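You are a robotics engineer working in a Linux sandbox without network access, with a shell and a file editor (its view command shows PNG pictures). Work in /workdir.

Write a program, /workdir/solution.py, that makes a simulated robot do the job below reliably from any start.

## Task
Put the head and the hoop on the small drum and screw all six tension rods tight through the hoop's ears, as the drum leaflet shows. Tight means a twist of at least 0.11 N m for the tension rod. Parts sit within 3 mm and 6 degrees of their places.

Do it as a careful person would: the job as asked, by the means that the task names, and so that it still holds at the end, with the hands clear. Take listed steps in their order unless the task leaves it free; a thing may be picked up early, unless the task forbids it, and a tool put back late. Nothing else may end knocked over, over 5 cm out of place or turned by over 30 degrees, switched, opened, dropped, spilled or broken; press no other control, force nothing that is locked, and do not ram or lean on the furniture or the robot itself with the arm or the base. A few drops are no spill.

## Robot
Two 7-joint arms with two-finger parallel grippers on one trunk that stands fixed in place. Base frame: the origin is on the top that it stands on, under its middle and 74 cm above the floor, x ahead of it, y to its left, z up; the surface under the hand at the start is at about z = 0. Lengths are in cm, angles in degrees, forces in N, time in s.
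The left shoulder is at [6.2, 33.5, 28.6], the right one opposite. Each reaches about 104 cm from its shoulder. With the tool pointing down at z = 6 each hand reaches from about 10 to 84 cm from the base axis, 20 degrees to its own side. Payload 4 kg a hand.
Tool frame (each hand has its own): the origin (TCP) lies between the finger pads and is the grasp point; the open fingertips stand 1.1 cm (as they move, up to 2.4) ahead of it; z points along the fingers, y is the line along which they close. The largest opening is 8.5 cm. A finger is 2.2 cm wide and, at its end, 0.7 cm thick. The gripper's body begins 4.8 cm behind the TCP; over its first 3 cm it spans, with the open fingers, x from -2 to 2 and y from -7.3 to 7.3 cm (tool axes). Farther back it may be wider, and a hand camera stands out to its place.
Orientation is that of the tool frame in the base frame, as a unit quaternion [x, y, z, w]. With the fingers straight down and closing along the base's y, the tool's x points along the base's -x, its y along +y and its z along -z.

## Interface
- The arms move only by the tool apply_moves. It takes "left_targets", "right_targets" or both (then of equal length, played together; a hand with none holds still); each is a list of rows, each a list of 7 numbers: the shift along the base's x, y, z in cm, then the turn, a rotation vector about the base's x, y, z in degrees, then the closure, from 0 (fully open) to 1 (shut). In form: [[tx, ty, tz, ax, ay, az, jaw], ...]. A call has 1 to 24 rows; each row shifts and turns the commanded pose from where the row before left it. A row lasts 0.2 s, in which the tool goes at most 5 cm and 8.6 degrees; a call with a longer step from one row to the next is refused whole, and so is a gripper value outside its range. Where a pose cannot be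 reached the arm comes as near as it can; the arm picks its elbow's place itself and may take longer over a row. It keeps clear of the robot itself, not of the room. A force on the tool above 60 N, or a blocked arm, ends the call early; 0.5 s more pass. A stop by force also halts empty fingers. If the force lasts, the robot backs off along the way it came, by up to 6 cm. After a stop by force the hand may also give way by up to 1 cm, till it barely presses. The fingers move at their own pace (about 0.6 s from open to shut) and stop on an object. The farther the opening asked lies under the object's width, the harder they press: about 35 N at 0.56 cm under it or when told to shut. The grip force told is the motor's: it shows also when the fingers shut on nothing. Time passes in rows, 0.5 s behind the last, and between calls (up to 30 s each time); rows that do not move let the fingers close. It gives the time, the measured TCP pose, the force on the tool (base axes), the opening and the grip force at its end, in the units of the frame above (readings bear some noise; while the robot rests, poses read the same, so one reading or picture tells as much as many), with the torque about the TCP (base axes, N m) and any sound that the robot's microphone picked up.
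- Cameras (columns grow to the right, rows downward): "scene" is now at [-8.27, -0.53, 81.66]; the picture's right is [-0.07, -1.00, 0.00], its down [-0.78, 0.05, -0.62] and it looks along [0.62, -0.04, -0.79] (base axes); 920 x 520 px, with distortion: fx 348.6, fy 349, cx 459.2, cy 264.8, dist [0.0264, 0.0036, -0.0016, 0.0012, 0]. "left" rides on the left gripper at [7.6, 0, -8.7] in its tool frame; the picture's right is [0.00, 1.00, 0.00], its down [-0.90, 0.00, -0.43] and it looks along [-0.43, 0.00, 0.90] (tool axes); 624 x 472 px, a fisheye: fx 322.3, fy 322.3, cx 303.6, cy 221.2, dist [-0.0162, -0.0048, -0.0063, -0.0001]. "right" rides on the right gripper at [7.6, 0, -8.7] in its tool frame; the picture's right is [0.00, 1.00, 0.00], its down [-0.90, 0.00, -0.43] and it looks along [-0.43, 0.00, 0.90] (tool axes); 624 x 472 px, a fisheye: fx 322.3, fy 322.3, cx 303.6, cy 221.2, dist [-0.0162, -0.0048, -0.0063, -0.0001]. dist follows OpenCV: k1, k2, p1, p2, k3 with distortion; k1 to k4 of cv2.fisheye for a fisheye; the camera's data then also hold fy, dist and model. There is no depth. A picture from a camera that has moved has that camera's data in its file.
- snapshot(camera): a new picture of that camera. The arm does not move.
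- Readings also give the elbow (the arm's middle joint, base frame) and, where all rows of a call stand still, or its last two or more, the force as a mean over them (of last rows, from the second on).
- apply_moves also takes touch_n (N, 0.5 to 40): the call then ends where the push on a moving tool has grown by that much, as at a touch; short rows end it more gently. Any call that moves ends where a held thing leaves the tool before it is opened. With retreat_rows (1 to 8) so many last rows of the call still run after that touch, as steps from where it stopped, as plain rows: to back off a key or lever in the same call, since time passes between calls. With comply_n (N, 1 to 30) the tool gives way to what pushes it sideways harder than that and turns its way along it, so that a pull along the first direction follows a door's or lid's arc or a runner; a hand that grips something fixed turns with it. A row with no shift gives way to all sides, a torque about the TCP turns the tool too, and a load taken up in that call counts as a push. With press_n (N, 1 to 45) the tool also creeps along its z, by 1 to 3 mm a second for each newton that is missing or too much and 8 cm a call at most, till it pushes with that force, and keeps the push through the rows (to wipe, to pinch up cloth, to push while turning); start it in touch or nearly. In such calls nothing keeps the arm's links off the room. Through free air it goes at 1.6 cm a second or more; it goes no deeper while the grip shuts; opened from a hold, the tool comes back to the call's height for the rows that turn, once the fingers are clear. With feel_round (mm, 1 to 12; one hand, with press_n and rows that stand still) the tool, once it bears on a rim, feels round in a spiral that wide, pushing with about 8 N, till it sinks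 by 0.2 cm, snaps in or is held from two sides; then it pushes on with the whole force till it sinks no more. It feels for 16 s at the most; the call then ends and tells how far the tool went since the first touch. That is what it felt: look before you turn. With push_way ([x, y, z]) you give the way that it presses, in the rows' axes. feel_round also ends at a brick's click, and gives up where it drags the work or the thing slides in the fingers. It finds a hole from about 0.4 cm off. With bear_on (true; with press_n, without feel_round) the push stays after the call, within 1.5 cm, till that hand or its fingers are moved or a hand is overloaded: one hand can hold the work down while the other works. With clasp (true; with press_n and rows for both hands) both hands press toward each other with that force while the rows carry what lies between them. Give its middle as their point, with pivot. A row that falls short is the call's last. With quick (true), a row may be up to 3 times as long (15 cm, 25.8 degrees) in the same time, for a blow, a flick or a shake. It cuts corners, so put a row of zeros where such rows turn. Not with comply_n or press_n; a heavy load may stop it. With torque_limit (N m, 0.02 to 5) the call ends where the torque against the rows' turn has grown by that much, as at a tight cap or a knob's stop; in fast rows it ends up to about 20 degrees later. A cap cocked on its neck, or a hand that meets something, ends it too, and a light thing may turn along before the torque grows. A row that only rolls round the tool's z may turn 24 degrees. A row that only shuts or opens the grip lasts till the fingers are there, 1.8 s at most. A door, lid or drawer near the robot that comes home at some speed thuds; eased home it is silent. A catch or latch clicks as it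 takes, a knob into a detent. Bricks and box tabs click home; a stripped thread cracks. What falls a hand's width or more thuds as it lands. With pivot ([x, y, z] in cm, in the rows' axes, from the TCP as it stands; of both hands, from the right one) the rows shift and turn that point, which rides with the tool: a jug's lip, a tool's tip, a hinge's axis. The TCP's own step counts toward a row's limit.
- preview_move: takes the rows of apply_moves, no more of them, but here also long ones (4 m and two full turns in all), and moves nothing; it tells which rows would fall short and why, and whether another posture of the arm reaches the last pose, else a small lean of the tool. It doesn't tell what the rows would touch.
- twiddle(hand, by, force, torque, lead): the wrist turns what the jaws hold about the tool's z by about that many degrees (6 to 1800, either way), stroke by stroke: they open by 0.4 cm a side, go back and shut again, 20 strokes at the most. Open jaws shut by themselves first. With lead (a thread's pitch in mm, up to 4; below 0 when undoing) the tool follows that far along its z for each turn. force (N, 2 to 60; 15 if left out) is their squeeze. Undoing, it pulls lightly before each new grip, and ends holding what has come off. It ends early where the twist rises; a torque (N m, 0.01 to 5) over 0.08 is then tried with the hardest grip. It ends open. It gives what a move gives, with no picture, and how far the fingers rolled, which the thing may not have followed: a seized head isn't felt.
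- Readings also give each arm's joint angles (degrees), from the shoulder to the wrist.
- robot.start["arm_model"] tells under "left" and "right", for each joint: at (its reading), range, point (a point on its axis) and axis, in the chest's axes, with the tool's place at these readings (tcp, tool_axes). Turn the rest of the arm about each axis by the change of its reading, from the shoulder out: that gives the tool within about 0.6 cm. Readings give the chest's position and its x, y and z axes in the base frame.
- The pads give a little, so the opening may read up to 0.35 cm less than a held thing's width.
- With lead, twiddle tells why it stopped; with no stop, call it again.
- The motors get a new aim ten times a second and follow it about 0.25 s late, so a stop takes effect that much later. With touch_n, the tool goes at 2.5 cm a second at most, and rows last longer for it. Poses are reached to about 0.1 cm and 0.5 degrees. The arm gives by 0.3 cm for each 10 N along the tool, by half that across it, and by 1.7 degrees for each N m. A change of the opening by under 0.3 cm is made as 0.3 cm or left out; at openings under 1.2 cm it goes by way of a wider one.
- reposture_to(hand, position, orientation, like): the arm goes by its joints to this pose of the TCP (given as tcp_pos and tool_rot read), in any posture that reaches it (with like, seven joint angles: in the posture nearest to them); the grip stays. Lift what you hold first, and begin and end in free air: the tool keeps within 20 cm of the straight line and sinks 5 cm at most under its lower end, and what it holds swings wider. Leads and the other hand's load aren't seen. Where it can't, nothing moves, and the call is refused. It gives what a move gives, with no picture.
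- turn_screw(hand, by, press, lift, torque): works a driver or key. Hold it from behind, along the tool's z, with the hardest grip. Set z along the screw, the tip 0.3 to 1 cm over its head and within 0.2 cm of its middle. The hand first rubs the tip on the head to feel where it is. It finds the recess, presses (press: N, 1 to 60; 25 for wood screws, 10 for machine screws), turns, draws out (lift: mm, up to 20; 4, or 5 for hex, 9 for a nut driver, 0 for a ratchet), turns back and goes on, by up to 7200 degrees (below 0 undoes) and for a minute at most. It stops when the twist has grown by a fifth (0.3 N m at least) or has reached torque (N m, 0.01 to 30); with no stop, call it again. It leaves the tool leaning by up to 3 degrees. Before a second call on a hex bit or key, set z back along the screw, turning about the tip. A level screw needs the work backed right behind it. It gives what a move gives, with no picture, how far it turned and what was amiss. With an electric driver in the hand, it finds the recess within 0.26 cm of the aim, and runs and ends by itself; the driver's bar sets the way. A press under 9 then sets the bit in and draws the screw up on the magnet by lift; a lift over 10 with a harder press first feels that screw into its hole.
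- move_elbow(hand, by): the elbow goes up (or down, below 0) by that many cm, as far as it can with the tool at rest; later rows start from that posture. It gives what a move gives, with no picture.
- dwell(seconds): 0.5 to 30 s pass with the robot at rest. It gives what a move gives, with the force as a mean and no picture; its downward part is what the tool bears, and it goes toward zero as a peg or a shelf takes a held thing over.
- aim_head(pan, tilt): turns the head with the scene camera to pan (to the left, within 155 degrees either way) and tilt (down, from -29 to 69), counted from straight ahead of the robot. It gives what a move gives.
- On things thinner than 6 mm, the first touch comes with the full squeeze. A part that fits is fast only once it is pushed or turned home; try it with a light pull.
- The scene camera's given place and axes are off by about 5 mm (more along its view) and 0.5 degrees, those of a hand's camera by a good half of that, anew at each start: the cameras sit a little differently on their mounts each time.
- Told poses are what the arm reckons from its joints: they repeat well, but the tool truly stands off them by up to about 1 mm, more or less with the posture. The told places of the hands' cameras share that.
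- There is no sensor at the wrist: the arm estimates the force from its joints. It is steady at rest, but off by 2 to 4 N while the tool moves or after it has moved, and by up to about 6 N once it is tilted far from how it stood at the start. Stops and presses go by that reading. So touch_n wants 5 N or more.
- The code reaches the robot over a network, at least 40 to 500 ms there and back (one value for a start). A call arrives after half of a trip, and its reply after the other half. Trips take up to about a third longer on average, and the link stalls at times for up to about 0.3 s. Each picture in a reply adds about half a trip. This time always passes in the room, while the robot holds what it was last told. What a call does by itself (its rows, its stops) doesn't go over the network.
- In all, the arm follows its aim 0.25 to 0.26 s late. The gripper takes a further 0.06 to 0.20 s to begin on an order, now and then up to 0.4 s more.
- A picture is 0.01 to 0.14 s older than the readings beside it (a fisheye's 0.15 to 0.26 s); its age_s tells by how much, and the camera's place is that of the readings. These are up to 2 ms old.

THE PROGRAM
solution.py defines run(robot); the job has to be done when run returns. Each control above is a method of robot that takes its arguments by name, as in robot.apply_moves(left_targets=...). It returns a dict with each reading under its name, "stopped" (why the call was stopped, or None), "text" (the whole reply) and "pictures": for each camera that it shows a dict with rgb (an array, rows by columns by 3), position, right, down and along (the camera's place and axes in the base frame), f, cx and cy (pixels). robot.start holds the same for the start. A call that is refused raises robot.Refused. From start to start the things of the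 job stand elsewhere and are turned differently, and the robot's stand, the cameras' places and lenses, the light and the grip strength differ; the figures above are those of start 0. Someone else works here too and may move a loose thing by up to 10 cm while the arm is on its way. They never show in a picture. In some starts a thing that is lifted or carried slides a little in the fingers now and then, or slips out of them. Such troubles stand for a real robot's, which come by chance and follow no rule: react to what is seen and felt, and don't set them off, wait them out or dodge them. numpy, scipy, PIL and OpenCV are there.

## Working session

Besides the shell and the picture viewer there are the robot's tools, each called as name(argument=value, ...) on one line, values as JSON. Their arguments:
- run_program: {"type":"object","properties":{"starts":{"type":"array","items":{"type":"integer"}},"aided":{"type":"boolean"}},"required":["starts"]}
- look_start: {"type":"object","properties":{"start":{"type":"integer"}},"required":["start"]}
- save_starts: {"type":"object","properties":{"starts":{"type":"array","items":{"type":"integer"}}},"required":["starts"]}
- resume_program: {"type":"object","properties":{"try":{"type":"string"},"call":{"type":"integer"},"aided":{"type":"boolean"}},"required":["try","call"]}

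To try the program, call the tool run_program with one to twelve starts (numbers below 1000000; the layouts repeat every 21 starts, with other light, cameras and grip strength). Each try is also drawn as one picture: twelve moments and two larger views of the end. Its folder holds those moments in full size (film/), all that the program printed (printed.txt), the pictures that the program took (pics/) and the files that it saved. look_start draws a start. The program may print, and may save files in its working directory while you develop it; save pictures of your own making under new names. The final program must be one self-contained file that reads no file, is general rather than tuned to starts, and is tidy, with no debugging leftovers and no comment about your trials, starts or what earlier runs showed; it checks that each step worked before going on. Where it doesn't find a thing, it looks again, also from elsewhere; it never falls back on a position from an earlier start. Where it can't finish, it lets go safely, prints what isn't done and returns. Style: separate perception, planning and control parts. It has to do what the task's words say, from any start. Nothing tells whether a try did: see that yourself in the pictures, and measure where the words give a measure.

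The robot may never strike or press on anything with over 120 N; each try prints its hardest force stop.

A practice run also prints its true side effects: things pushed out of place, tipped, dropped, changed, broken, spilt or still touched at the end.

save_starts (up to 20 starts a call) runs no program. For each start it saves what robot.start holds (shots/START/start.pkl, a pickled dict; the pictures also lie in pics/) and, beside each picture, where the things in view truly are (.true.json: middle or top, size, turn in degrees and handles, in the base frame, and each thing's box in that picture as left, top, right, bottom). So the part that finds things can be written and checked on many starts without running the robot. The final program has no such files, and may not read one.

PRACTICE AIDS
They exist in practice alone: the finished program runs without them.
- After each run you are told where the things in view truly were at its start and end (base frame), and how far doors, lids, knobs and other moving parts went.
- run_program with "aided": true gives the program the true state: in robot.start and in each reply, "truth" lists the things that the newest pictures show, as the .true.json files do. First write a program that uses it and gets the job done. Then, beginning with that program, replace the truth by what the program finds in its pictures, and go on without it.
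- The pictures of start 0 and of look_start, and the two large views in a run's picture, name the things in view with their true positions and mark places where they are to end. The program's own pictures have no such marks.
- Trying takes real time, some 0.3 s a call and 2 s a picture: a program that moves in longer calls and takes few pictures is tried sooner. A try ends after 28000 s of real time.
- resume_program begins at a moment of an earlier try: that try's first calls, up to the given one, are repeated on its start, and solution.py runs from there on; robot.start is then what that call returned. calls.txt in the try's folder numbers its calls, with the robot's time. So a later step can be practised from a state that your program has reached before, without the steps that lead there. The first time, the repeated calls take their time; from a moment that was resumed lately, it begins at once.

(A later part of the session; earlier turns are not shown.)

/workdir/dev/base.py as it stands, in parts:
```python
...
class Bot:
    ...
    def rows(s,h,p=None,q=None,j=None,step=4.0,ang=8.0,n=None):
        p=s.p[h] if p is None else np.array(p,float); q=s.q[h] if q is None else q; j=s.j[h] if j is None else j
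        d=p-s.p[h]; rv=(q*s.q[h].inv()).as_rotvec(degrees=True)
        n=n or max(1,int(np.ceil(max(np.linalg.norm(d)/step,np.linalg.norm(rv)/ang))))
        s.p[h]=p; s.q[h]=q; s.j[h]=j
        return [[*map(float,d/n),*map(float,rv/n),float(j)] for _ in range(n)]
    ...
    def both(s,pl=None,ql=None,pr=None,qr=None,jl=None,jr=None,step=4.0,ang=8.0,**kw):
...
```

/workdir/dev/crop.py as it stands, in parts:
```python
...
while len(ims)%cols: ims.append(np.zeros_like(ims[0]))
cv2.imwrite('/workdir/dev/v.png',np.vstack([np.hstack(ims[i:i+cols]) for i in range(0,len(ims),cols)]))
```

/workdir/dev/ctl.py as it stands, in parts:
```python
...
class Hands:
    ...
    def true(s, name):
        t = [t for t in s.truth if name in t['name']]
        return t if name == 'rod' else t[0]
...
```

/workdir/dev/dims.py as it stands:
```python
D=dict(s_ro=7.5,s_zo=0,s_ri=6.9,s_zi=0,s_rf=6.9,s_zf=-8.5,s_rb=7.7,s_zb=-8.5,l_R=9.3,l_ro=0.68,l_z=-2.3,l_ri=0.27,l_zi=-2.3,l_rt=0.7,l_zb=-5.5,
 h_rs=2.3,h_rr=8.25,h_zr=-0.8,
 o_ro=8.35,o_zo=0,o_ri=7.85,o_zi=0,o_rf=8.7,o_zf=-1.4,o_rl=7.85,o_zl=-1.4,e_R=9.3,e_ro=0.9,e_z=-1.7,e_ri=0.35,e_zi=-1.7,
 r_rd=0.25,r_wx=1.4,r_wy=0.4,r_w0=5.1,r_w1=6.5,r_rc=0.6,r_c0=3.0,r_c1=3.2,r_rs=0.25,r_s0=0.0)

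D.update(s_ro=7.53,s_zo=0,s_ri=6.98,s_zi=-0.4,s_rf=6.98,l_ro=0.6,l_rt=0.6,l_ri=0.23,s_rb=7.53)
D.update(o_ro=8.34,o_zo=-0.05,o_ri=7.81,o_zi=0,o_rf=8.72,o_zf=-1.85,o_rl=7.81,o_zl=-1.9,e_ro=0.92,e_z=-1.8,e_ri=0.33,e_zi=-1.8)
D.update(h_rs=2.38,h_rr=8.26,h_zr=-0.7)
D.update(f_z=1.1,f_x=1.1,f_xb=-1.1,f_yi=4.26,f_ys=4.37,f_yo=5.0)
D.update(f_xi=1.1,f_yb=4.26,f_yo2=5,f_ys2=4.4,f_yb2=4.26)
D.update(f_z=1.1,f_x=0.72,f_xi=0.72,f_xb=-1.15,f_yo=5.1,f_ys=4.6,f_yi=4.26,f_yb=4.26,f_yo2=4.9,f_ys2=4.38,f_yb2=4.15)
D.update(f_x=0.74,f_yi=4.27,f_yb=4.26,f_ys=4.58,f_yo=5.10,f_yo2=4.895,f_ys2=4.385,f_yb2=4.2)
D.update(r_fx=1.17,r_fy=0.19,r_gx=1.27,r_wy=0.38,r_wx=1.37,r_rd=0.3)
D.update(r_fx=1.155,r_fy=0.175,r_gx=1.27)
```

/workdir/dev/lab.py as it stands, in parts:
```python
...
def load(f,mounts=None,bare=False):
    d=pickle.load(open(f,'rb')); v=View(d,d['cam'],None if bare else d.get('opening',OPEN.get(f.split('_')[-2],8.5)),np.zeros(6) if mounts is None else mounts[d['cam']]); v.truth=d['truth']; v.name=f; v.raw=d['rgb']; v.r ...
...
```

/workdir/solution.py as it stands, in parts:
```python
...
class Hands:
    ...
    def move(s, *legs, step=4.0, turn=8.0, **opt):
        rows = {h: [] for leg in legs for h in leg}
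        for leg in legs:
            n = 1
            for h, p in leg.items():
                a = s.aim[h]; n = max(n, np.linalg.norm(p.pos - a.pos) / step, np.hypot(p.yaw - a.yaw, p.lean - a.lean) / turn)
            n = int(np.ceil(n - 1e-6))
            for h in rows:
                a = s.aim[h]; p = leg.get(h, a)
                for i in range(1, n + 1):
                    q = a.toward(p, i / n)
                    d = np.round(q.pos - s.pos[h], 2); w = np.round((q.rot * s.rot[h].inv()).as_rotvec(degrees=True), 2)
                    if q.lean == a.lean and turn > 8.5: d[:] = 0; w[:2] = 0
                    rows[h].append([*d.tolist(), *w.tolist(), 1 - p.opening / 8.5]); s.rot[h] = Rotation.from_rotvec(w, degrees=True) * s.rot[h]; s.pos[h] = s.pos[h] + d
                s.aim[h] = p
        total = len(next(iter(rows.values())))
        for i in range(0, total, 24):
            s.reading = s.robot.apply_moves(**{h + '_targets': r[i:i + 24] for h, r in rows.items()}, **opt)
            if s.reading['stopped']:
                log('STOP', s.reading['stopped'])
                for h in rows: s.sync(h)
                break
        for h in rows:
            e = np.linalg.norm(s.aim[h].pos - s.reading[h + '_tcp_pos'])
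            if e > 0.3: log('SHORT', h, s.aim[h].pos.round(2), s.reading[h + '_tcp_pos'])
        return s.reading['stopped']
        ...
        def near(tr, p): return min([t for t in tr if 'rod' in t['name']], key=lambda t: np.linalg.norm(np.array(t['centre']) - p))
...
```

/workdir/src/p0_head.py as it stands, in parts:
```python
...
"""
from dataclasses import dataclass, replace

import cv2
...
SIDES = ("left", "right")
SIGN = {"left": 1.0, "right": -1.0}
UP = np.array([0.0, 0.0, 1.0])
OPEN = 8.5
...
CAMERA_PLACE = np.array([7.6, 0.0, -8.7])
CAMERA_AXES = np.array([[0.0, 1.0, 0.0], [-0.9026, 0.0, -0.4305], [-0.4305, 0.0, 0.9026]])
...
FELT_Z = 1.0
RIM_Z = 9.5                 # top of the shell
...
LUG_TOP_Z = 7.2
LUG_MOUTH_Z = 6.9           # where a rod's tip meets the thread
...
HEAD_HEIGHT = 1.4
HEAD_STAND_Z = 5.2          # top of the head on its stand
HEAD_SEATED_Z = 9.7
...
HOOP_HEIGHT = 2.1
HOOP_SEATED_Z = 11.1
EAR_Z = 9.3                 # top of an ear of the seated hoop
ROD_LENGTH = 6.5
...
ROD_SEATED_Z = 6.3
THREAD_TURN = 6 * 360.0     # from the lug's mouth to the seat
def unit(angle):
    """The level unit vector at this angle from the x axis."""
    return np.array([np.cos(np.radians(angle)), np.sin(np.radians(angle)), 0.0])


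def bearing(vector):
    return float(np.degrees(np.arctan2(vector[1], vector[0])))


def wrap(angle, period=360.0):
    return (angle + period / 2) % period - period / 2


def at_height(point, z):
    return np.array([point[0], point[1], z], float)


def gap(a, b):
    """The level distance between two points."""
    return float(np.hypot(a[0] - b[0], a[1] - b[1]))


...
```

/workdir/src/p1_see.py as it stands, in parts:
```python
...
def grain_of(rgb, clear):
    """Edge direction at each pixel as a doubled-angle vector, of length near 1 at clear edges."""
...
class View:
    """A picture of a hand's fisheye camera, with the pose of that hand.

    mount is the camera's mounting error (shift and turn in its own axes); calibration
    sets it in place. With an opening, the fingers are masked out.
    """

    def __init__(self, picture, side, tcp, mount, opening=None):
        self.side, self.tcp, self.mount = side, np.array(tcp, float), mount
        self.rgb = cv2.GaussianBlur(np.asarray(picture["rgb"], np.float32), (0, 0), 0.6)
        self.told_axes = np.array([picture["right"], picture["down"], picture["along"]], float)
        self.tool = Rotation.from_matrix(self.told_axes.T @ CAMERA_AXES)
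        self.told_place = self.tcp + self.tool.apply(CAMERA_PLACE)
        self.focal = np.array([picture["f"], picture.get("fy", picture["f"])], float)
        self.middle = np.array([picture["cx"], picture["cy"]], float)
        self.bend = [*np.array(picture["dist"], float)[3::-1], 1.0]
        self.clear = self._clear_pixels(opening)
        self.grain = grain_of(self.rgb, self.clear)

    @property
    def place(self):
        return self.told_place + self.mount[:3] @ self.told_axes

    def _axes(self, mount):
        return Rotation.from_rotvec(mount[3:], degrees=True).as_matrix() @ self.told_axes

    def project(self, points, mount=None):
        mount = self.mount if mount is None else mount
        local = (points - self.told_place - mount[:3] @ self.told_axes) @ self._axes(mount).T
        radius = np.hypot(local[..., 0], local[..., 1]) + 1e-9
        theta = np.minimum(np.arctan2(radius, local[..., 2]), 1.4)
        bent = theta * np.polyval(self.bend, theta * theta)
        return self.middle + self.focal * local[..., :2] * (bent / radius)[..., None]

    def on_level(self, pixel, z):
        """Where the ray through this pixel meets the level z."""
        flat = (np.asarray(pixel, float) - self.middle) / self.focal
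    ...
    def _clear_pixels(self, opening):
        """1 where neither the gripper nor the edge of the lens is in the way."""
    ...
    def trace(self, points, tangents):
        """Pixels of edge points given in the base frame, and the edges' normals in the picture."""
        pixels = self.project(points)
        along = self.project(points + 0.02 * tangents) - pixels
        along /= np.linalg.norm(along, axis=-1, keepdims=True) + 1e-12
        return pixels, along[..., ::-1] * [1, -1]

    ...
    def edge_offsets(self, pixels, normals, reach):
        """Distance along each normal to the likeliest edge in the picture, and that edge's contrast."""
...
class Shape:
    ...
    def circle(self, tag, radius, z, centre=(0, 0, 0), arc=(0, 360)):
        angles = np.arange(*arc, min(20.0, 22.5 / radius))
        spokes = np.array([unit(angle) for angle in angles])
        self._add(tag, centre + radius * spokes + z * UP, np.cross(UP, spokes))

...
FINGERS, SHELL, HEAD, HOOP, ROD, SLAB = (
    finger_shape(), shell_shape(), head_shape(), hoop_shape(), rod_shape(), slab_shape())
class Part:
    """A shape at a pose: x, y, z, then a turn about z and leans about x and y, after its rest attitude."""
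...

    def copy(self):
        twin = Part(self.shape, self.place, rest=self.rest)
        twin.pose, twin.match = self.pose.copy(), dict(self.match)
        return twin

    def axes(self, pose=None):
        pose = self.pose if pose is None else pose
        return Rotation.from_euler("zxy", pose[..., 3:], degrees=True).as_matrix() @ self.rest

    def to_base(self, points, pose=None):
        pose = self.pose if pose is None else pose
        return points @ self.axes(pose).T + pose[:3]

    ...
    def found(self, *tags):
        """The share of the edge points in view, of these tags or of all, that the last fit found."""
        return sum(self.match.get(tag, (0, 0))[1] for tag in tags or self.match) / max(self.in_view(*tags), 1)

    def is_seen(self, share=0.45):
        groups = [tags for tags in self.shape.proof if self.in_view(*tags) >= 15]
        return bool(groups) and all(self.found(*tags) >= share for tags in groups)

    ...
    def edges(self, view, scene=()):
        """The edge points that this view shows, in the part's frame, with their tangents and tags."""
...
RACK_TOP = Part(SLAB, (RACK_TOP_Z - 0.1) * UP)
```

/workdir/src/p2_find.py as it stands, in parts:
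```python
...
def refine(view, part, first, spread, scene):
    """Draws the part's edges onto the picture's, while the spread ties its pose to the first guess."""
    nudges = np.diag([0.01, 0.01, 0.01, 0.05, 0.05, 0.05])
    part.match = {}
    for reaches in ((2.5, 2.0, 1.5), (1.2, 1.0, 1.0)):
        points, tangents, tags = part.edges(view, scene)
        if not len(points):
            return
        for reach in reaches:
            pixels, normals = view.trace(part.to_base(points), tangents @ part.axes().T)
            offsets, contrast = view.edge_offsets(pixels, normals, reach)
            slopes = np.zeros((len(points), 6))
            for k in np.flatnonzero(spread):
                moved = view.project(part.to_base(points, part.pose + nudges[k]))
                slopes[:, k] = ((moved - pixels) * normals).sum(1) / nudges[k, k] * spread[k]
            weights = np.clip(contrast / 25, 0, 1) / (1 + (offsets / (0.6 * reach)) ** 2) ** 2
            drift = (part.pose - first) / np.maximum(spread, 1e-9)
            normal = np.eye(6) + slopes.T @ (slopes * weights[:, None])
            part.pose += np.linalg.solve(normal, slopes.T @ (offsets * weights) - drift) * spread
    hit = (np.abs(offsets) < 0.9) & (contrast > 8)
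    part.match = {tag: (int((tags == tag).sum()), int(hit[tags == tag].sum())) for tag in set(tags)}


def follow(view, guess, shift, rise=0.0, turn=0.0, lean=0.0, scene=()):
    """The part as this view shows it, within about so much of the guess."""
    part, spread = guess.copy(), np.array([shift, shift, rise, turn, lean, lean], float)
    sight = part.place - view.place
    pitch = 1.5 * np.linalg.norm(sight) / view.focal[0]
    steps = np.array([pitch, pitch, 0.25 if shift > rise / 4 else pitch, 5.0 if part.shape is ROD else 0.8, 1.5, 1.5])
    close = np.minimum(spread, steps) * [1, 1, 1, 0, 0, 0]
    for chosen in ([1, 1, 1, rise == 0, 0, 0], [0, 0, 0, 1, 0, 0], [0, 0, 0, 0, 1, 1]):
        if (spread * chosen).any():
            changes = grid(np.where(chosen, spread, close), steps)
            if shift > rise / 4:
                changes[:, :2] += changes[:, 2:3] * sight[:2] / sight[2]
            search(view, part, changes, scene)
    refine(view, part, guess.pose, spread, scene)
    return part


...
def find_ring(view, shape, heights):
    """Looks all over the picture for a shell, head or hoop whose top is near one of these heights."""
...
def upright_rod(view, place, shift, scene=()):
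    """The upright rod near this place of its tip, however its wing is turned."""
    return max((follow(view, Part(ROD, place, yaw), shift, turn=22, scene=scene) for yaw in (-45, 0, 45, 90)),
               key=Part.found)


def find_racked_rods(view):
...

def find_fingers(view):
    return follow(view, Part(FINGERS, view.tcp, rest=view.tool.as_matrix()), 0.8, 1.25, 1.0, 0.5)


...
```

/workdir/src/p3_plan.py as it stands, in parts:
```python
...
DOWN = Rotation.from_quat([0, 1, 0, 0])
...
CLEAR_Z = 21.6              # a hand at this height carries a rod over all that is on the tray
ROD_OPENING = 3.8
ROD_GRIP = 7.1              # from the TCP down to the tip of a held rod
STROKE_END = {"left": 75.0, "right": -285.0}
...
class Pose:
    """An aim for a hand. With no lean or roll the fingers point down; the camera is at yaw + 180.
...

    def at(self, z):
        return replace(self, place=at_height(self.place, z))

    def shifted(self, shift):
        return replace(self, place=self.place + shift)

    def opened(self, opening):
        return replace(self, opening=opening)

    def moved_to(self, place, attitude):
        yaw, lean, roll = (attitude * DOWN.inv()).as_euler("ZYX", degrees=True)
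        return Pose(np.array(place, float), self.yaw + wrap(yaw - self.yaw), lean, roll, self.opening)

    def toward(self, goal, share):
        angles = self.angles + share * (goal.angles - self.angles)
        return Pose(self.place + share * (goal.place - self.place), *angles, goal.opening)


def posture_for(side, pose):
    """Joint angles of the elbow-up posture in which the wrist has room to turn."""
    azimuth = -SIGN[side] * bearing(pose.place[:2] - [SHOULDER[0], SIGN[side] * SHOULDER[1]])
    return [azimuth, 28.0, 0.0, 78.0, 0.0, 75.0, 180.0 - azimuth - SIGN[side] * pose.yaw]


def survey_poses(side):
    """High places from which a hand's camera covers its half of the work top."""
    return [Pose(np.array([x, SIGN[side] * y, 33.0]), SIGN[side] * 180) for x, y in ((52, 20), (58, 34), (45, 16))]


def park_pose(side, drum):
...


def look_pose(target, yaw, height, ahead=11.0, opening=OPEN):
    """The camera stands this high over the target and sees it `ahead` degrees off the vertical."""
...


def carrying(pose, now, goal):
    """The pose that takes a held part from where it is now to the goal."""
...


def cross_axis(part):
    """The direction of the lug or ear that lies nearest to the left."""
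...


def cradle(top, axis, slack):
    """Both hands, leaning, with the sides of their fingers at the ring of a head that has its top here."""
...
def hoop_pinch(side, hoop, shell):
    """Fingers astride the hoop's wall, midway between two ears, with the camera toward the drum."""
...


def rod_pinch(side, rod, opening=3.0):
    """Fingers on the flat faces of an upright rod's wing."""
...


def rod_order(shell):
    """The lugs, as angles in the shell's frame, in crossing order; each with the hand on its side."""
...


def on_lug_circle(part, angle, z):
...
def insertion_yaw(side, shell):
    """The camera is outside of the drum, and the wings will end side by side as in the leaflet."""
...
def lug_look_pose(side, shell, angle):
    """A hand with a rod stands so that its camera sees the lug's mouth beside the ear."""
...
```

View /workdir/start0/pics/000_scene.png

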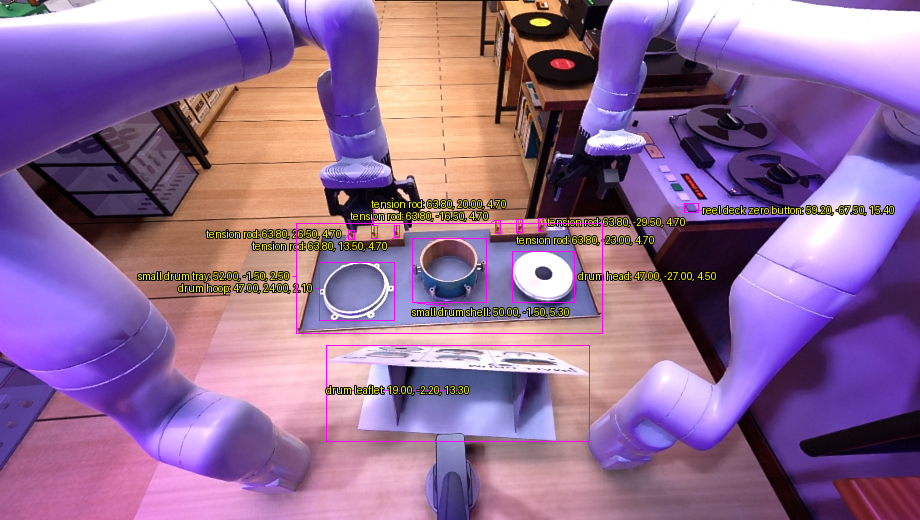

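View /workdir/dev/leaf.png

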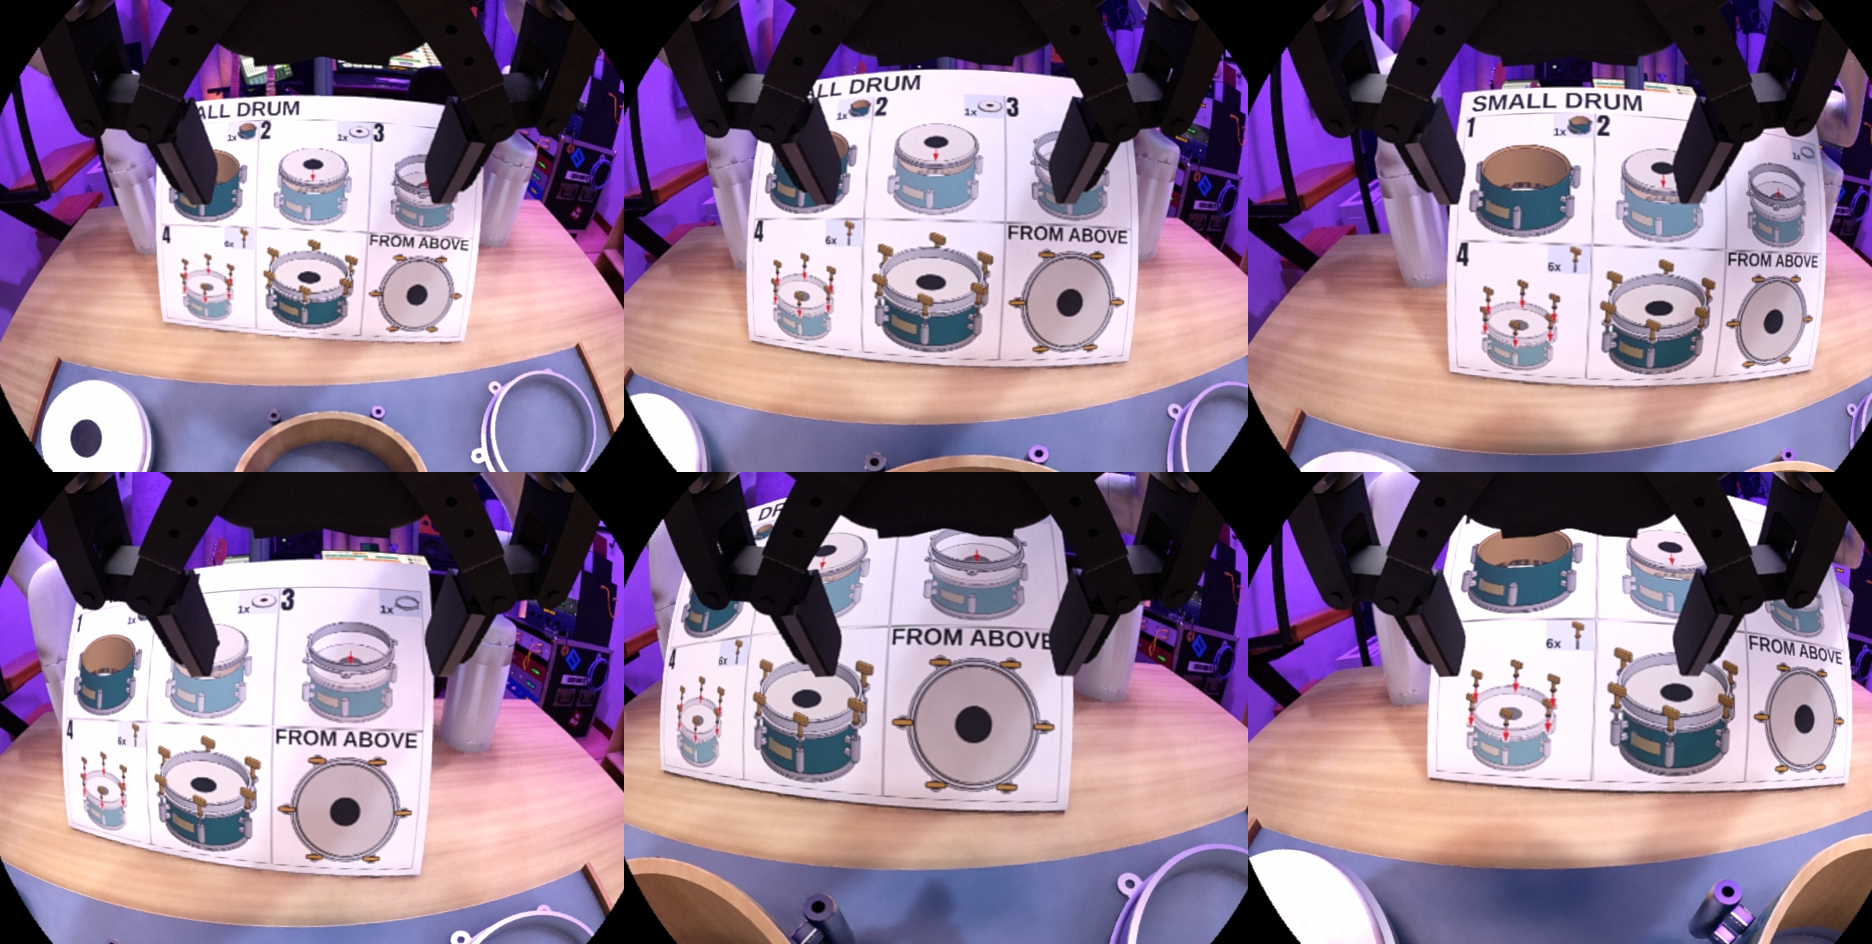

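```bash
cd /workdir && python3 -c "
import json
for t in json.load(open('shots/0/pics/000_scene.true.json')) if isinstance(json.load(open('shots/0/pics/000_scene.true.json')),list) else json.load(open('shots/0/pics/000_scene.true.json'))['things']: print(t)
" | cut -c1-400; python3 -c "
import pickle
s=pickle.load(open('shots/0/start.pkl','rb')); print([k for k in s]); print(s['text'][:1500])"; tail -5 runs/009_start0/calls.txt | cut -c1-600; tail -30 runs/010_start0/printed.txt | cut -c1-300
```

```text
{'name': 'drum head', 'centre': [47.0, -27.0, 4.5], 'size': [16.5, 16.5, 1.4], 'yaw': 90.0, 'tilt': 0, 'foot_top_z': [3.8, 5.2], 'box': [512, 251, 574, 302]}
{'name': 'drum hoop', 'centre': [47.0, 24.0, 2.1], 'size': [20.4, 17.7, 2.1], 'yaw': 90.0, 'tilt': 0, 'foot_top_z': [1.0, 3.1], 'box': [319, 262, 394, 320]}
{'name': 'tension rod', 'centre': [63.8, -16.5, 4.7], 'size': [2.8, 1.2, 6.5], 'yaw': -180.0, 'tilt': 0, 'foot_top_z': [1.4, 7.9], 'box': [495, 220, 500, 233]}
{'name': 'tension rod', 'centre': [63.8, -23.0, 4.7], 'size': [2.8, 1.2, 6.5], 'yaw': -180.0, 'tilt': 0, 'foot_top_z': [1.4, 7.9], 'box': [516, 219, 522, 232]}
{'name': 'tension rod', 'centre': [63.8, -29.5, 4.7], 'size': [2.8, 1.2, 6.5], 'yaw': -180.0, 'tilt': 0, 'foot_top_z': [1.4, 7.9], 'box': [538, 218, 543, 231]}
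{'name': 'tension rod', 'centre': [63.8, 13.5, 4.7], 'size': [2.8, 1.2, 6.5], 'yaw': -180.0, 'tilt': 0, 'foot_top_z': [1.4, 7.9], 'box': [394, 225, 399, 237]}
{'name': 'tension rod', 'centre': [63.8, 20.0, 4.7], 'size': [2.8, 1.2, 6.5], 'yaw': -180.0, 'tilt': 0, 'foot_top_z': [1.4, 7.9], 'box': [371, 225, 377, 238]}
{'name': 'tension rod', 'centre': [63.8, 26.5, 4.7], 'size': [2.8, 1.2, 6.5], 'yaw': -180.0, 'tilt': 0, 'foot_top_z': [1.4, 7.9], 'box': [348, 230, 354, 239]}
{'name': 'drum leaflet', 'centre': [19.0, -2.2, 13.3], 'size': [42.0, 19.3, 26.5], 'yaw': 84.0, 'tilt': 0, 'foot_top_z': [0.0, 26.5], 'box': [326, 345, 589, 441]}
{'name': 'small drum shell', 'centre': [50.0, -1.5, 5.3], 'size': [20.1, 17.4, 8.5], 'yaw': 90.0, 'tilt': 0, 'foot_top_z': [1.0, 9.5], 'box': [412, 238, 486, 302]}
{'name': 'small drum tray', 'centre': [52.0, -1.5, 2.5], 'size': [78.0, 33.0, 5.0], 'yaw': 90.0, 'tilt': 0, 'foot_top_z': [0.0, 5.0], 'box': [296, 223, 602, 333]}
{'name': 'reel deck zero button', 'centre': [59.2, -67.5, 15.4], 'handles': [[59.2, -67.5, 15.6]], 'moves': 'slides', 'axis': [0.0, 0.0, -1.0], 'now': -0.0, 'shut_open': [0.0, 0.2], 'box': [684, 203, 698, 212]}
['stopped', 'text', 'time_s', 'left_tcp_pos', 'left_tool_rot', 'left_force', 'left_ft_torque', 'left_gripper_width', 'left_gripper_force', 'left_joint angles', 'left_elbow', 'right_tcp_pos', 'right_tool_rot', 'right_force', 'right_ft_torque', 'right_gripper_width', 'right_gripper_force', 'right_joint angles', 'right_elbow', 'chest position', 'chest axes', 'head pan, tilt', 'pictures', 'arm_model']
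time_s: 0.0
left_tcp_pos: [36.1, 10.7, 36.89]
left_tool_rot: [0.0, 1.0, 0.0, 0.0]
left_force: [0.0, 0.0, 0.0]
left_ft_torque: [0.0, 0.0, 0.0]
left_gripper_width: 8.52
left_gripper_force: 0.1
left_joint angles: [18.5, 9.5, -21.7, 85.4, 3.6, 85.8, 139.8]
left_elbow: [12.59, 31.41, 70.1]
right_tcp_pos: [46.29, -28.52, 33.33]
right_tool_rot: [0.0, 1.0, 0.0, 0.001]
right_force: [0.0, 0.0, 0.0]
right_ft_torque: [0.0, 0.0, 0.0]
right_gripper_width: 8.52
right_gripper_force: 0.1
right_joint angles: [-41.6, 33.4, -82.1, 85.1, 33.1, 89.7, 140.9]
right_elbow: [22.22, -48.81, 64.09]
chest position: [-0.03, -0.01, 28.59]
chest axes: [[1.0, 0.0004, 0.0], [-0.0004, 1.0, 0.0], [0.0, 0.0, 1.0]]
head pan, tilt: [-3.9, 51.9]
177 269.9 s apply_moves
178 271.5 s apply_moves
179 271.6 s snapshot
180 273.3 s apply_moves
181 273.4 s snapshot
t 253.4 roll 0 1 {} pos [50.01, 7.97, 13.91] yaw -89.6 F [-1.2, -0.7, 1.6] T [0.31, -0.11, 0.04] w 0.79 None []
t 257.2 roll 160 14 {'torque_limit': 0.1} pos [50.11, 8.11, 13.84] yaw 110.1 F [-2.4, 2.8, 0.9] T [0.19, -0.51, 0.05] w 0.79 None []
left t 260.8 cmd [50.11  8.11 13.84] pos [50.03, 7.99, 13.9] roterr [ 0.1 -0.1  0.2] F [0.1, -0.6, -1.4] T [0.17, -0.03, -0.12] w 0.79 34.4 J [37.4, 36.1, 13.0, 88.9, -9.5, 56.0, -112.2] stop None []
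t 262.2 roll 160 24 {'torque_limit': 0.1} pos [50.02, 8.0, 13.89] yaw -107.8 F [-0.5, -0.2, -0.1] T [0.14, -0.13, 0.03] w 0.79 stopped in row 5 (left hand): the torque grew by the amount asked; the commanded pose is now the measured one ['stopped in row 5 (left hand): the torque grew by the amount a
left t 263.2 cmd [50.02  8.   13.89] pos [50.03, 8.0, 13.9] roterr [0.  0.  0.2] F [-1.1, -0.8, -0.6] T [0.2, -0.15, -0.12] w 0.79 34.8 J [37.6, 36.1, 13.4, 89.0, -9.8, 56.0, -112.0] stop None []
t 265.7 roll 160 14 {'torque_limit': 0.15} pos [49.99, 8.02, 13.88] yaw -150.5 F [-0.3, -1.3, -0.9] T [0.21, 0.0, -0.04] w 0.79 stopped in row 6 (left hand): the torque grew by the amount asked; the commanded pose is now the measured one ['stopped in row 6 (left hand): the torque grew by the amount 
left t 267.5 cmd [49.99  8.02 13.88] pos [50.03, 7.99, 13.9] roterr [-0.   0.   0.2] F [-0.4, -0.7, -0.5] T [0.23, -0.15, -0.04] w 0.79 35.0 J [38.3, 36.1, 14.5, 89.1, -10.6, 56.0, -111.6] stop None []
t 272.2 roll 160 24 {'torque_limit': 0.15} pos [50.0, 8.04, 13.86] yaw 156.5 F [-0.3, -0.6, 0.9] T [0.27, -0.24, -0.11] w 0.79 stopped in row 19 (left hand): the torque grew by the amount asked; the commanded pose is now the measured one ['stopped in row 19 (left hand): the torque grew by the amount
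left t 275.1 cmd [50.    8.04 13.86] pos [50.04, 7.99, 13.9] roterr [-0.1 -0.2  0.3] F [-0.9, -3.8, 0.7] T [0.07, -0.48, 0.03] w 0.79 34.4 J [39.3, 36.1, 16.2, 89.3, -11.8, 55.9, -110.8] stop None []
t 278.5 roll 160 14 {'torque_limit': 0.2} pos [50.03, 8.09, 13.83] yaw 111.1 F [0.5, -1.3, -0.7] T [0.3, -0.05, -0.03] w 0.79 None []
left t 282.1 cmd [50.03  8.09 13.83] pos [50.01, 7.98, 13.92] roterr [-0.1  0.1 -0.1] F [-0.7, -2.0, -0.6] T [0.06, -0.15, 0.1] w 0.79 34.5 J [39.7, 36.1, 16.7, 89.5, -12.1, 55.8, -110.4] stop None []
t 287.5 roll 160 24 {'torque_limit': 0.2} pos [50.04, 8.1, 13.84] yaw 111.0 F [1.1, -0.3, -1.0] T [0.02, -0.06, -0.05] w 0.79 None []
left t 291.1 cmd [50.04  8.1  13.84] pos [50.02, 7.99, 13.91] roterr [ 0.1 -0.2  0.2] F [0.3, -2.9, 1.5] T [0.09, 0.01, 0.06] w 0.79 35.1 J [39.3, 35.9, 16.0, 89.7, -11.7, 55.4, -111.0] stop None []
t 294.5 roll 160 14 {'torque_limit': 0.3} pos [50.04, 8.08, 13.85] yaw 111.3 F [-0.9, 1.8, 1.1] T [-0.12, -0.41, -0.07] w 0.79 None []
left t 298.1 cmd [50.04  8.08 13.85] pos [50.02, 7.99, 13.89] roterr [-0.1 -0.1  0. ] F [1.0, -2.7, -1.9] T [0.09, 0.12, -0.05] w 0.79 34.6 J [39.6, 35.9, 16.5, 89.8, -11.9, 55.3, -110.9] stop None []
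t 304.3 roll 160 24 {'torque_limit': 0.3} pos [50.04, 8.1, 13.85] yaw 111.4 F [-0.4, 1.9, 0.9] T [0.26, -0.1, -0.03] w 0.79 None []
left t 307.9 cmd [50.04  8.1  13.85] pos [50.01, 7.99, 13.91] roterr [ 0.1 -0.2  0.2] F [1.3, -2.6, 0.3] T [0.14, 0.01, 0.06] w 0.79 34.9 J [40.0, 35.9, 16.9, 89.9, -12.1, 55.2, -110.9] stop None []
   ROD [50.0, 8.0, 9.6] 92.0 0 [6.4, 12.9]   SHELL [50.0, -1.3, 5.3] 90.0
t 310.7 roll 120 10 {} pos [49.99, 8.08, 13.86] yaw 151.2 F [0.6, -1.0, -0.8] T [0.15, -0.18, -0.07] w 0.79 None []
t 311.7 roll 0 1 {} pos [49.99, 8.08, 13.85] yaw 151.3 F [0.2, -0.9, -0.7] T [0.19, -0.19, -0.1] w 3.79 None []
t 315.4 roll -180 15 {} pos [49.99, 8.05, 13.86] yaw -28.6 F [2.1, -2.1, 0.5] T [0.39, 0.13, 0.03] w 3.79 None []
t 316.6 roll 0 1 {} pos [49.98, 8.05, 13.86] yaw -28.7 F [2.1, -2.4, 0.2] T [0.4, 0.16, 0.04] w 0.79 None []
   ROD [50.0, 8.0, 9.6] -29.0 0 [6.4, 12.9]   SHELL [50.0, -1.3, 5.3] 90.0
t 322.1 roll 72 24 {'torque_limit': 0.25} pos [50.11, 8.09, 13.84] yaw -91.1 F [1.5, -0.8, 0.5] T [0.22, -0.26, -0.2] w 0.79 stopped in row 22 (left hand): the torque grew by the amount asked; the commanded pose is now the measured one ['stopped in row 22 (left hand): the torque grew by the amount a
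   ROD [50.1, 8.0, 9.6] -91.0 0 [6.3, 12.8]   SHELL [50.0, -1.3, 5.3] 89.0
t 324.2 roll -60 6 {} pos [50.01, 8.06, 13.89] yaw -30.7 F [0.8, -0.9, 0.5] T [0.21, 0.05, 0.03] w 0.79 None []
   ROD [50.0, 8.0, 9.6] -31.0 0 [6.4, 12.9]   SHELL [49.9, -1.3, 5.3] 90.0
t 345.0 twiddle pos [50.06, 8.05, 13.97] yaw -91.3 F [-0.3, -1.7, 0.5] T [0.46, -0.04, 0.06] w 3.41 the twist at the wrist rose to the torque asked for ['fingers rolled: 88.0', 'strokes: 2', 'stopped: the twist at the wrist rose to the torque asked for']
   ROD [50.0, 8.0, 9.6] -91.0 0 [6.3, 12.8]   SHELL [49.9, -1.3, 5.3] 89.0
```

```bash
cd /workdir && df -h . | tail -1; du -sh runs/014_start3 runs/014_start3/pics; ls runs/014_start3/pics | head -8; ls runs/014_start3/pics | wc -l; head -12 runs/014_start3/calls.txt; cat runs/014_start3/pics/$(ls runs/014_start3/pics | sed -n 7p); echo; grep -h -i -E "step|sound|heard" runs/013_start1/printed.txt | head -30 | cut -c1-220; tail -40 runs/013_start1/printed.txt | cut -c1-200
```

```text
/dev/vda        252G  3.6G   78G   5% /
124M	runs/014_start3
000_left.json
000_left.png
000_right.json
000_right.png
000_scene.json
000_scene.png
005_left.json
005_left.png
188
1 8.0 s reposture_to
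2 17.0 s reposture_to
3 17.1 s snapshot
4 17.4 s snapshot
5 20.6 s apply_moves
6 20.8 s snapshot
7 24.1 s apply_moves
8 24.2 s snapshot
9 27.5 s apply_moves
10 27.6 s snapshot
11 29.5 s apply_moves
12 32.7 s apply_moves
{"position": [60.76, 32.48, 37.6], "right": [0.0022, -1.0, -0.0016], "down": [-0.901, -0.0028, 0.4339], "along": [-0.4339, 0.0005, -0.901], "f": 322.3, "cx": 303.6, "cy": 221.2, "fy": 322.3, "dist": [-0.0162, -0.0048, -0.0063, -0.0001], "model": "fisheye", "age_s": 0.221}
ear [50.04, -2.22, 16.12] 225.0 F [1.0, -0.4, -0.6] Tz 0.17 rod [50.1, -2.2, 11.9] -135.0 1 [8.6, 15.1] shell [50.0, -11.5] 90.0
off 0.50 [50.52, -2.2, 14.71] 225.3 F [0.0, -0.3, -0.9] Tz 0.07 rod [50.6, -2.2, 10.5] -135.0 1 [7.2, 13.7] shell [50.0, -11.5] 90.0
off 0.40 [50.43, -2.26, 14.74] 225.3 F [-0.5, -0.7, -2.3] Tz 0.23 rod [50.5, -2.3, 10.5] -135.0 1 [7.2, 13.7] shell [50.0, -11.5] 90.0
off 0.33 [50.3, -2.21, 14.73] 224.8 F [-0.1, 0.0, 0.0] Tz 0.17 rod [50.4, -2.2, 10.5] -135.0 0 [7.2, 13.7] shell [50.0, -11.5] 90.0
off 0.27 [50.18, -2.21, 14.57] 224.8 F [0.8, -0.7, -0.1] Tz 0.14 rod [50.2, -2.3, 10.3] -135.0 1 [7.0, 13.6] shell [50.0, -11.5] 90.0
off 0.21 [50.3, -2.18, 14.72] 225.3 F [0.2, -1.4, -1.3] Tz 0.12 rod [50.4, -2.2, 10.5] -135.0 0 [7.2, 13.7] shell [50.0, -11.5] 90.0
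off 0.15 [50.14, -2.15, 14.47] 224.8 F [0.0, -1.3, -0.1] Tz 0.1 rod [50.2, -2.1, 10.2] -135.0 0 [6.9, 13.4] shell [50.1, -11.4] 89.0
stroke 0 total 180.0 None [50.35, -1.98, 14.42] 45.0 F [0.6, 1.6, -3.0] Tz -0.05 rod [50.3, -2.1, 10.1] 45.0 0 [6.9, 13.4] shell [50.1, -11.4] 89.0
stroke 1 total 360.0 None [50.3, -1.9, 14.39] 45.0 F [0.3, 2.4, -0.6] Tz 0.08 rod [50.2, -2.1, 10.1] -135.0 0 [6.8, 13.3] shell [50.1, -11.4] 89.0
SHORT left [50.2  -2.1  14.17] [50.24, -2.11, 14.5]
SHORT left [50.2  -2.1  14.17] [50.22, -2.1, 14.48]
SHORT left [50.2  -2.1  14.12] [50.32, -1.98, 14.46]
SHORT left [50.2  -2.1  14.12] [50.19, -2.12, 14.5]
SHORT left [50.2  -2.1  14.12] [50.17, -2.1, 14.49]
SHORT left [50.2  -2.1  14.07] [50.35, -1.96, 14.42]
SHORT left [50.2  -2.1  14.07] [50.16, -2.17, 14.48]
SHORT left [50.2  -2.1  14.07] [50.16, -2.13, 14.44]
SHORT left [50.2  -2.1  14.02] [50.28, -1.93, 14.39]
SHORT left [50.2  -2.1  14.02] [50.21, -2.09, 14.43]
SHORT left [50.2  -2.1  14.02] [50.18, -2.07, 14.46]
SHORT left [50.2  -2.1  13.97] [50.32, -1.98, 14.41]
SHORT left [50.2  -2.1  13.97] [50.18, -2.1, 14.42]
SHORT left [50.2  -2.1  13.97] [50.15, -2.12, 14.46]
SHORT left [50.2  -2.1  13.92] [50.27, -1.92, 14.4]
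SHORT left [50.2  -2.1  13.92] [50.27, -2.13, 14.52]
SHORT left [50.2  -2.1  13.92] [50.18, -2.04, 14.45]
SHORT left [50.2  -2.1  13.87] [50.3, -2.0, 14.39]
SHORT left [50.2  -2.1  13.87] [50.25, -2.1, 14.45]
SHORT left [50.2  -2.1  13.87] [50.22, -2.07, 14.43]
stroke 12 total 2162.8 stopped in row 3 (left hand): the torque grew by the amount asked; the commanded pose is now the measured one [50.44, -2.22, 14.43] 222.2 F [-1.4, -1.7, -3.7] Tz 0.06 rod [50.5,
12.0 1.36 ['fingers rolled: 2.0', 'strokes: 2', 'stopped: the twist at the wrist rose to the torque asked for']
twiddle [50.46, -2.25, 14.43] 216.6 F [-1.6, -0.9, -0.7] Tz 0.05 rod [50.7, -2.2, 9.6] -143.0 0 [6.3, 12.8] shell [49.2, -11.4] 81.0
10.899999999999977 1.36 ['fingers rolled: 2.0', 'strokes: 2', 'stopped: the twist at the wrist rose to the torque asked for']
twiddle [50.52, -2.29, 14.38] 212.8 F [-0.1, -1.4, -2.6] Tz -0.02 rod [50.9, -2.2, 9.6] -147.0 0 [6.3, 12.8] shell [48.8, -11.3] 77.0
11.200000000000045 1.36 ['fingers rolled: 1.0', 'strokes: 2', 'stopped: the twist at the wrist rose to the torque asked for']
twiddle [50.63, -2.38, 14.45] 208.2 F [0.9, 0.1, -2.4] Tz 0.03 rod [51.1, -2.3, 9.6] -152.0 0 [6.3, 12.8] shell [48.3, -11.2] 73.0
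plus1 [50.65, -2.41, 14.45] 207.2 F [1.0, -0.6, -2.2] Tz 0.38 rod [51.1, -2.3, 9.6] -152.0 0 [6.3, 12.8] shell [48.3, -11.2] 73.0
plus1 [50.67, -2.41, 14.45] 206.2 F [0.8, -0.3, -1.8] Tz 0.58 rod [51.1, -2.3, 9.6] -152.0 0 [6.3, 12.8] shell [48.3, -11.2] 73.0
plus1 [50.73, -2.45, 14.42] 205.2 F [2.9, -1.5, -3.2] Tz 0.61 rod [51.1, -2.3, 9.6] -153.0 0 [6.3, 12.8] shell [48.3, -11.2] 72.0
plus1 [50.77, -2.44, 14.42] 204.2 F [3.3, -2.3, -1.5] Tz 0.49 rod [51.2, -2.3, 9.6] -154.0 0 [6.3, 12.8] shell [48.2, -11.1] 71.0
```

```bash
cd /workdir && python3 - <<'E'
import re
s=open('src/p0_head.py').read()
s=s.replace("from dataclasses import dataclass, replace\n","import copy\nfrom dataclasses import dataclass, replace\n")
open('src/p0_head.py','w').write(s)
s=open('src/p1_see.py').read()
s=s.replace("""    sets it in place. With an opening, the fingers are masked out.
    \"\"\"

    def __init__(self, picture, side, tcp, mount, opening=None):""","""    sets it in place. The fingers, at this opening, are masked out.
    \"\"\"

    def __init__(self, picture, side, tcp, mount, opening):""")
s=s.replace("""    @property
    def place(self):
        return self.told_place + self.mount[:3] @ self.told_axes
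""","""    @property
    def place(self):
        return self.told_place + self.mount[:3] @ self.told_axes

    def with_fingers(self):
        twin = copy.copy(self)
        twin.clear = self._clear_pixels(None)
        twin.grain = grain_of(self.rgb, twin.clear)
        return twin
""")
s=s.replace("""    def copy(self):
        twin = Part(self.shape, self.place, rest=self.rest)
        twin.pose, twin.match = self.pose.copy(), dict(self.match)
        return twin

""","""    def at(self, z):
        \"\"\"The part lying level at this height.\"\"\"
        return Part(self.shape, at_height(self.place, z), self.yaw, self.rest)

""")
open('src/p1_see.py','w').write(s)
s=open('src/p2_find.py').read()
s=s.replace("part, spread = guess.copy(), np.array([shift, shift, rise, turn, lean, lean], float)","part, spread = copy.copy(guess), np.array([shift, shift, rise, turn, lean, lean], float)")
s=s.replace("part.pose += np.linalg.solve(normal, slopes.T @ (offsets * weights) - drift) * spread","part.pose = part.pose + np.linalg.solve(normal, slopes.T @ (offsets * weights) - drift) * spread")
s=s.replace("""def find_fingers(view):
    return follow(view, Part(FINGERS, view.tcp, rest=view.tool.as_matrix()), 0.8, 1.25, 1.0, 0.5)
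""","""def find_held_rod(view, grip):
    \"\"\"The rod in the fingers, whose tip was last at this point of the tool frame.\"\"\"
    guess = Part(ROD, view.tcp + view.tool.apply(grip), rest=view.tool.as_matrix() @ np.diag([-1, 1, -1]))
    rod = follow(view, guess, 0.05, 0.9)
    return rod if rod.is_seen(0.55) else max(rod, follow(view, guess, 0.6, 1.2, lean=8), key=Part.found)


def find_fingers(view):
    return follow(view.with_fingers(), Part(FINGERS, view.tcp, rest=view.tool.as_matrix()), 0.8, 1.25, 1.0, 0.5)
""")
open('src/p2_find.py','w').write(s)
s=open('src/p3_plan.py').read()
s=s.replace('''def posture_for(side, pose):''','''def path(aims, legs, step, turn):
    """Each hand's poses, row by row. A leg gives the next goal of one hand or of both."""
    poses = {side: [aims[side]] for leg in legs for side in leg}
    for leg in legs:
        ends = {side: (way[-1], leg.get(side, way[-1])) for side, way in poses.items()}
        length = max(max(np.linalg.norm(b.place - a.place) / step, np.linalg.norm(b.angles - a.angles) / turn)
                     for a, b in ends.values())
        count = max(1, int(np.ceil(length - 1e-6)))
        for side, (start, goal) in ends.items():
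            poses[side] += [start.toward(goal, k / count) for k in range(1, count + 1)]
    return {side: way[1:] for side, way in poses.items()}


def over_the_top(aims, goals):
    """Legs that go straight up, across above all that is on the tray, and straight down."""
    up = {side: aims[side].at(CLEAR_Z) for side in goals if aims[side].place[2] < CLEAR_Z - 1.5}
    across = {side: goal.at(max(goal.place[2], CLEAR_Z)) for side, goal in goals.items()}
    down = {side: goal for side, goal in goals.items() if goal.place[2] < CLEAR_Z}
    return [leg for leg in (up, across, down) if leg]


def posture_for(side, pose):''')
open('src/p3_plan.py','w').write(s)
E
cat > src/p4_control.py <<'E'


# ---------------------------------------------------------------- control: the arms

class Mishap(Exception):
    """A step has gone wrong and has to be tried anew."""


def expect(condition, trouble):
    if not condition:
        raise Mishap(trouble)


class Hands:
    """Takes the hands from pose to pose and reads their senses."""

    def __init__(self, robot):
        self.robot, self.reading = robot, robot.start
        self.mounts = {side: np.zeros(6) for side in SIDES}
        self.aim, self.sent = {}, {}
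        for side in SIDES:
            self._aim_where_it_is(side, Pose(np.zeros(3), 0.0))

    def place(self, side):
        return np.array(self.reading[side + "_tcp_pos"], float)

    def width(self, side):
        return self.reading[side + "_gripper_width"]

    def twist(self, side):
        return self.reading[side + "_ft_torque"][2]

    def _aim_where_it_is(self, side, near):
        self.sent[side] = self.place(side), Rotation.from_quat(self.reading[side + "_tool_rot"])
        self.aim[side] = near.moved_to(*self.sent[side])

    def _rows(self, side, poses, roll_only):
        """Rows for these poses and the pose that they add up to; each row makes up for the last one's rounding."""
        (place, attitude), rows = self.sent[side], []
        for pose in poses:
            shift = np.round(pose.place - place, 2)
            spin = np.round((pose.attitude * attitude.inv()).as_rotvec(degrees=True), 2)
            if roll_only:
                shift[:] = spin[:2] = 0
            rows.append([*shift.tolist(), *spin.tolist(), 1 - pose.opening / OPEN])
            place, attitude = place + shift, Rotation.from_rotvec(spin, degrees=True) * attitude
        return rows, (place, attitude)

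    def move(self, *legs, step=4.0, turn=8.0, **options):
        """Goes through the legs. Gives the reason why the move was stopped, or None."""
        poses = path(self.aim, legs, step, turn)
        for first in range(0, len(next(iter(poses.values()))), 24):
            batch = {side: way[first:first + 24] for side, way in poses.items()}
            plans = {side: self._rows(side, way, roll_only=turn > 8.6) for side, way in batch.items()}
            self.reading = self.robot.apply_moves(**{side + "_targets": plans[side][0] for side in plans}, **options)
            for side, way in batch.items():
                self.aim[side], self.sent[side] = way[-1], plans[side][1]
                if self.reading["stopped"]:
                    self._aim_where_it_is(side, way[len(way) // 2])
            if self.reading["stopped"]:
                return self.reading["stopped"]
        return None

    def go(self, *legs, **pace):
        stopped = self.move(*legs, **pace)
        expect(not stopped, stopped)
        for side in legs[-1]:
            expect(np.linalg.norm(self.aim[side].place - self.place(side)) < 1.0, "a hand fell short of its aim")

    def travel(self, goals):
        self.go(*over_the_top(self.aim, goals))

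    def feel(self, *legs, step=0.5, force=6.0):
        """Goes through the legs, but stops at a touch. Tells whether there was one."""
        stopped = self.move(*legs, step=step, touch_n=force)
        expect(not stopped or "as was asked" in stopped, stopped)
        return bool(stopped)

    def set_opening(self, side, opening):
        self.go({side: self.aim[side].opened(opening)})

    def take_posture(self, side, pose):
        self.reading = self.robot.reposture_to(hand=side, position=pose.place.tolist(),
                                               orientation=pose.attitude.as_quat().tolist(),
                                               like=posture_for(side, pose))
        self._aim_where_it_is(side, pose)

    def look(self, side):
        """A picture taken at rest."""
        self.reading = self.robot.dwell(seconds=0.5)
        picture = self.robot.snapshot(camera=side)["pictures"][side]
        return View(picture, side, self.place(side), self.mounts[side], self.width(side))


# ---------------------------------------------------------------- control: looking around

class Bench:
    """Where the parts of the drum were last seen, and the moves by which things are found."""

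    def __init__(self, hands):
        self.hands = hands
        self.shell = self.head = self.hoop = None
        self.filled = set()     # the lugs that have a rod in them

    def park(self, *sides):
        self.hands.travel({side: replace(park_pose(side, self.shell), opening=self.hands.aim[side].opening)
                           for side in sides})

    def overviews(self, first):
        """Pictures of the work top, from one place after the other."""
        sides = sorted(SIDES, key=lambda side: side != first)
        places = {side: [park_pose(side, self.shell)] * bool(self.shell) + survey_poses(side) for side in sides}
        for poses in zip(*places.values()):
            self.hands.travel({side: pose.opened(OPEN if self.hands.aim[side].opening else 0.0)
                               for side, pose in zip(sides, poses)})
            yield from map(self.hands.look, sides)

    def find(self, name, shape, heights, side):
        for view in self.overviews(side):
            part = find_ring(view, shape, heights)
            if part:
                return part
        raise Mishap(f"the {name} is nowhere to be seen")

    def drum(self):
        """The head and the rods on the drum, which hide parts of the hoop and the shell."""
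        return [self.head] + [Part(ROD, on_lug_circle(self.hoop, angle, ROD_SEATED_Z), cross_axis(self.shell))
                              for angle in self.filled]

    def look_down(self, side):
        self.hands.travel({side: look_pose(self.shell.place, SIGN[side] * 120, 22.0)})
        return self.hands.look(side)


# ---------------------------------------------------------------- control: the steps of the job

class Step:
    """A piece of the job that can be tried again after a mishap."""

    def __init__(self, bench):
        self.bench, self.hands = bench, bench.hands

    def rise(self):
        low = {side: aim.at(CLEAR_Z) for side, aim in self.hands.aim.items() if aim.place[2] < CLEAR_Z}
        if low:
            self.hands.go(low, step=2.0)

    def recover(self):
        """Brings the hands into a state from which the step can begin anew."""
        self.rise()

    def give_up(self):
        """Leaves nothing in the hands."""


class TakePosture(Step):
    name = "bringing the arms into their working posture"

    def run(self):
        waiting = list(SIDES)
        for side, k in [(side, k) for k in (0, 1, 0, 2) for side in SIDES]:
            if side in waiting:
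                try:
                    self.hands.take_posture(side, survey_poses(side)[k])
                    waiting.remove(side)
                except self.hands.robot.Refused:
                    continue
        expect(not waiting, "an arm cannot get there")


class MeasureShell(Step):
    """Both cameras see the shell from three sides, which fixes its place and their own."""
    name = "finding the shell"

    def run(self):
        hands, bench = self.hands, self.bench
        for mount in hands.mounts.values():
            mount[:] = 0
        bench.shell = bench.find("shell", SHELL, [RIM_Z], "left").at(RIM_Z)
        bench.park("right")
        shells, fingers = [], []
        for side in SIDES:
            for yaw, height in ((270, 20.0), (170, 28.0), (70, 22.0)):
                hands.travel({side: look_pose(bench.shell.place, SIGN[side] * yaw, height)})
                view = hands.look(side)
                shells.append((view, follow(view, bench.shell, 1.4, 1.2, 3.0, 0.5)))
                expect(shells[-1][1].is_seen(), "the shell is not where it was seen")
                fingers.append((view, find_fingers(view)))
            bench.park(side)
        bench.shell, misfit = calibrate(shells, [(view, fit) for view, fit in fingers if fit.is_seen(0.35)])
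        expect(misfit < 3.0, "the pictures of the shell disagree")


class PutHeadOn(Step):
    """The head is too wide for one gripper, so both hands cradle it by its ring."""
    name = "putting the head on"
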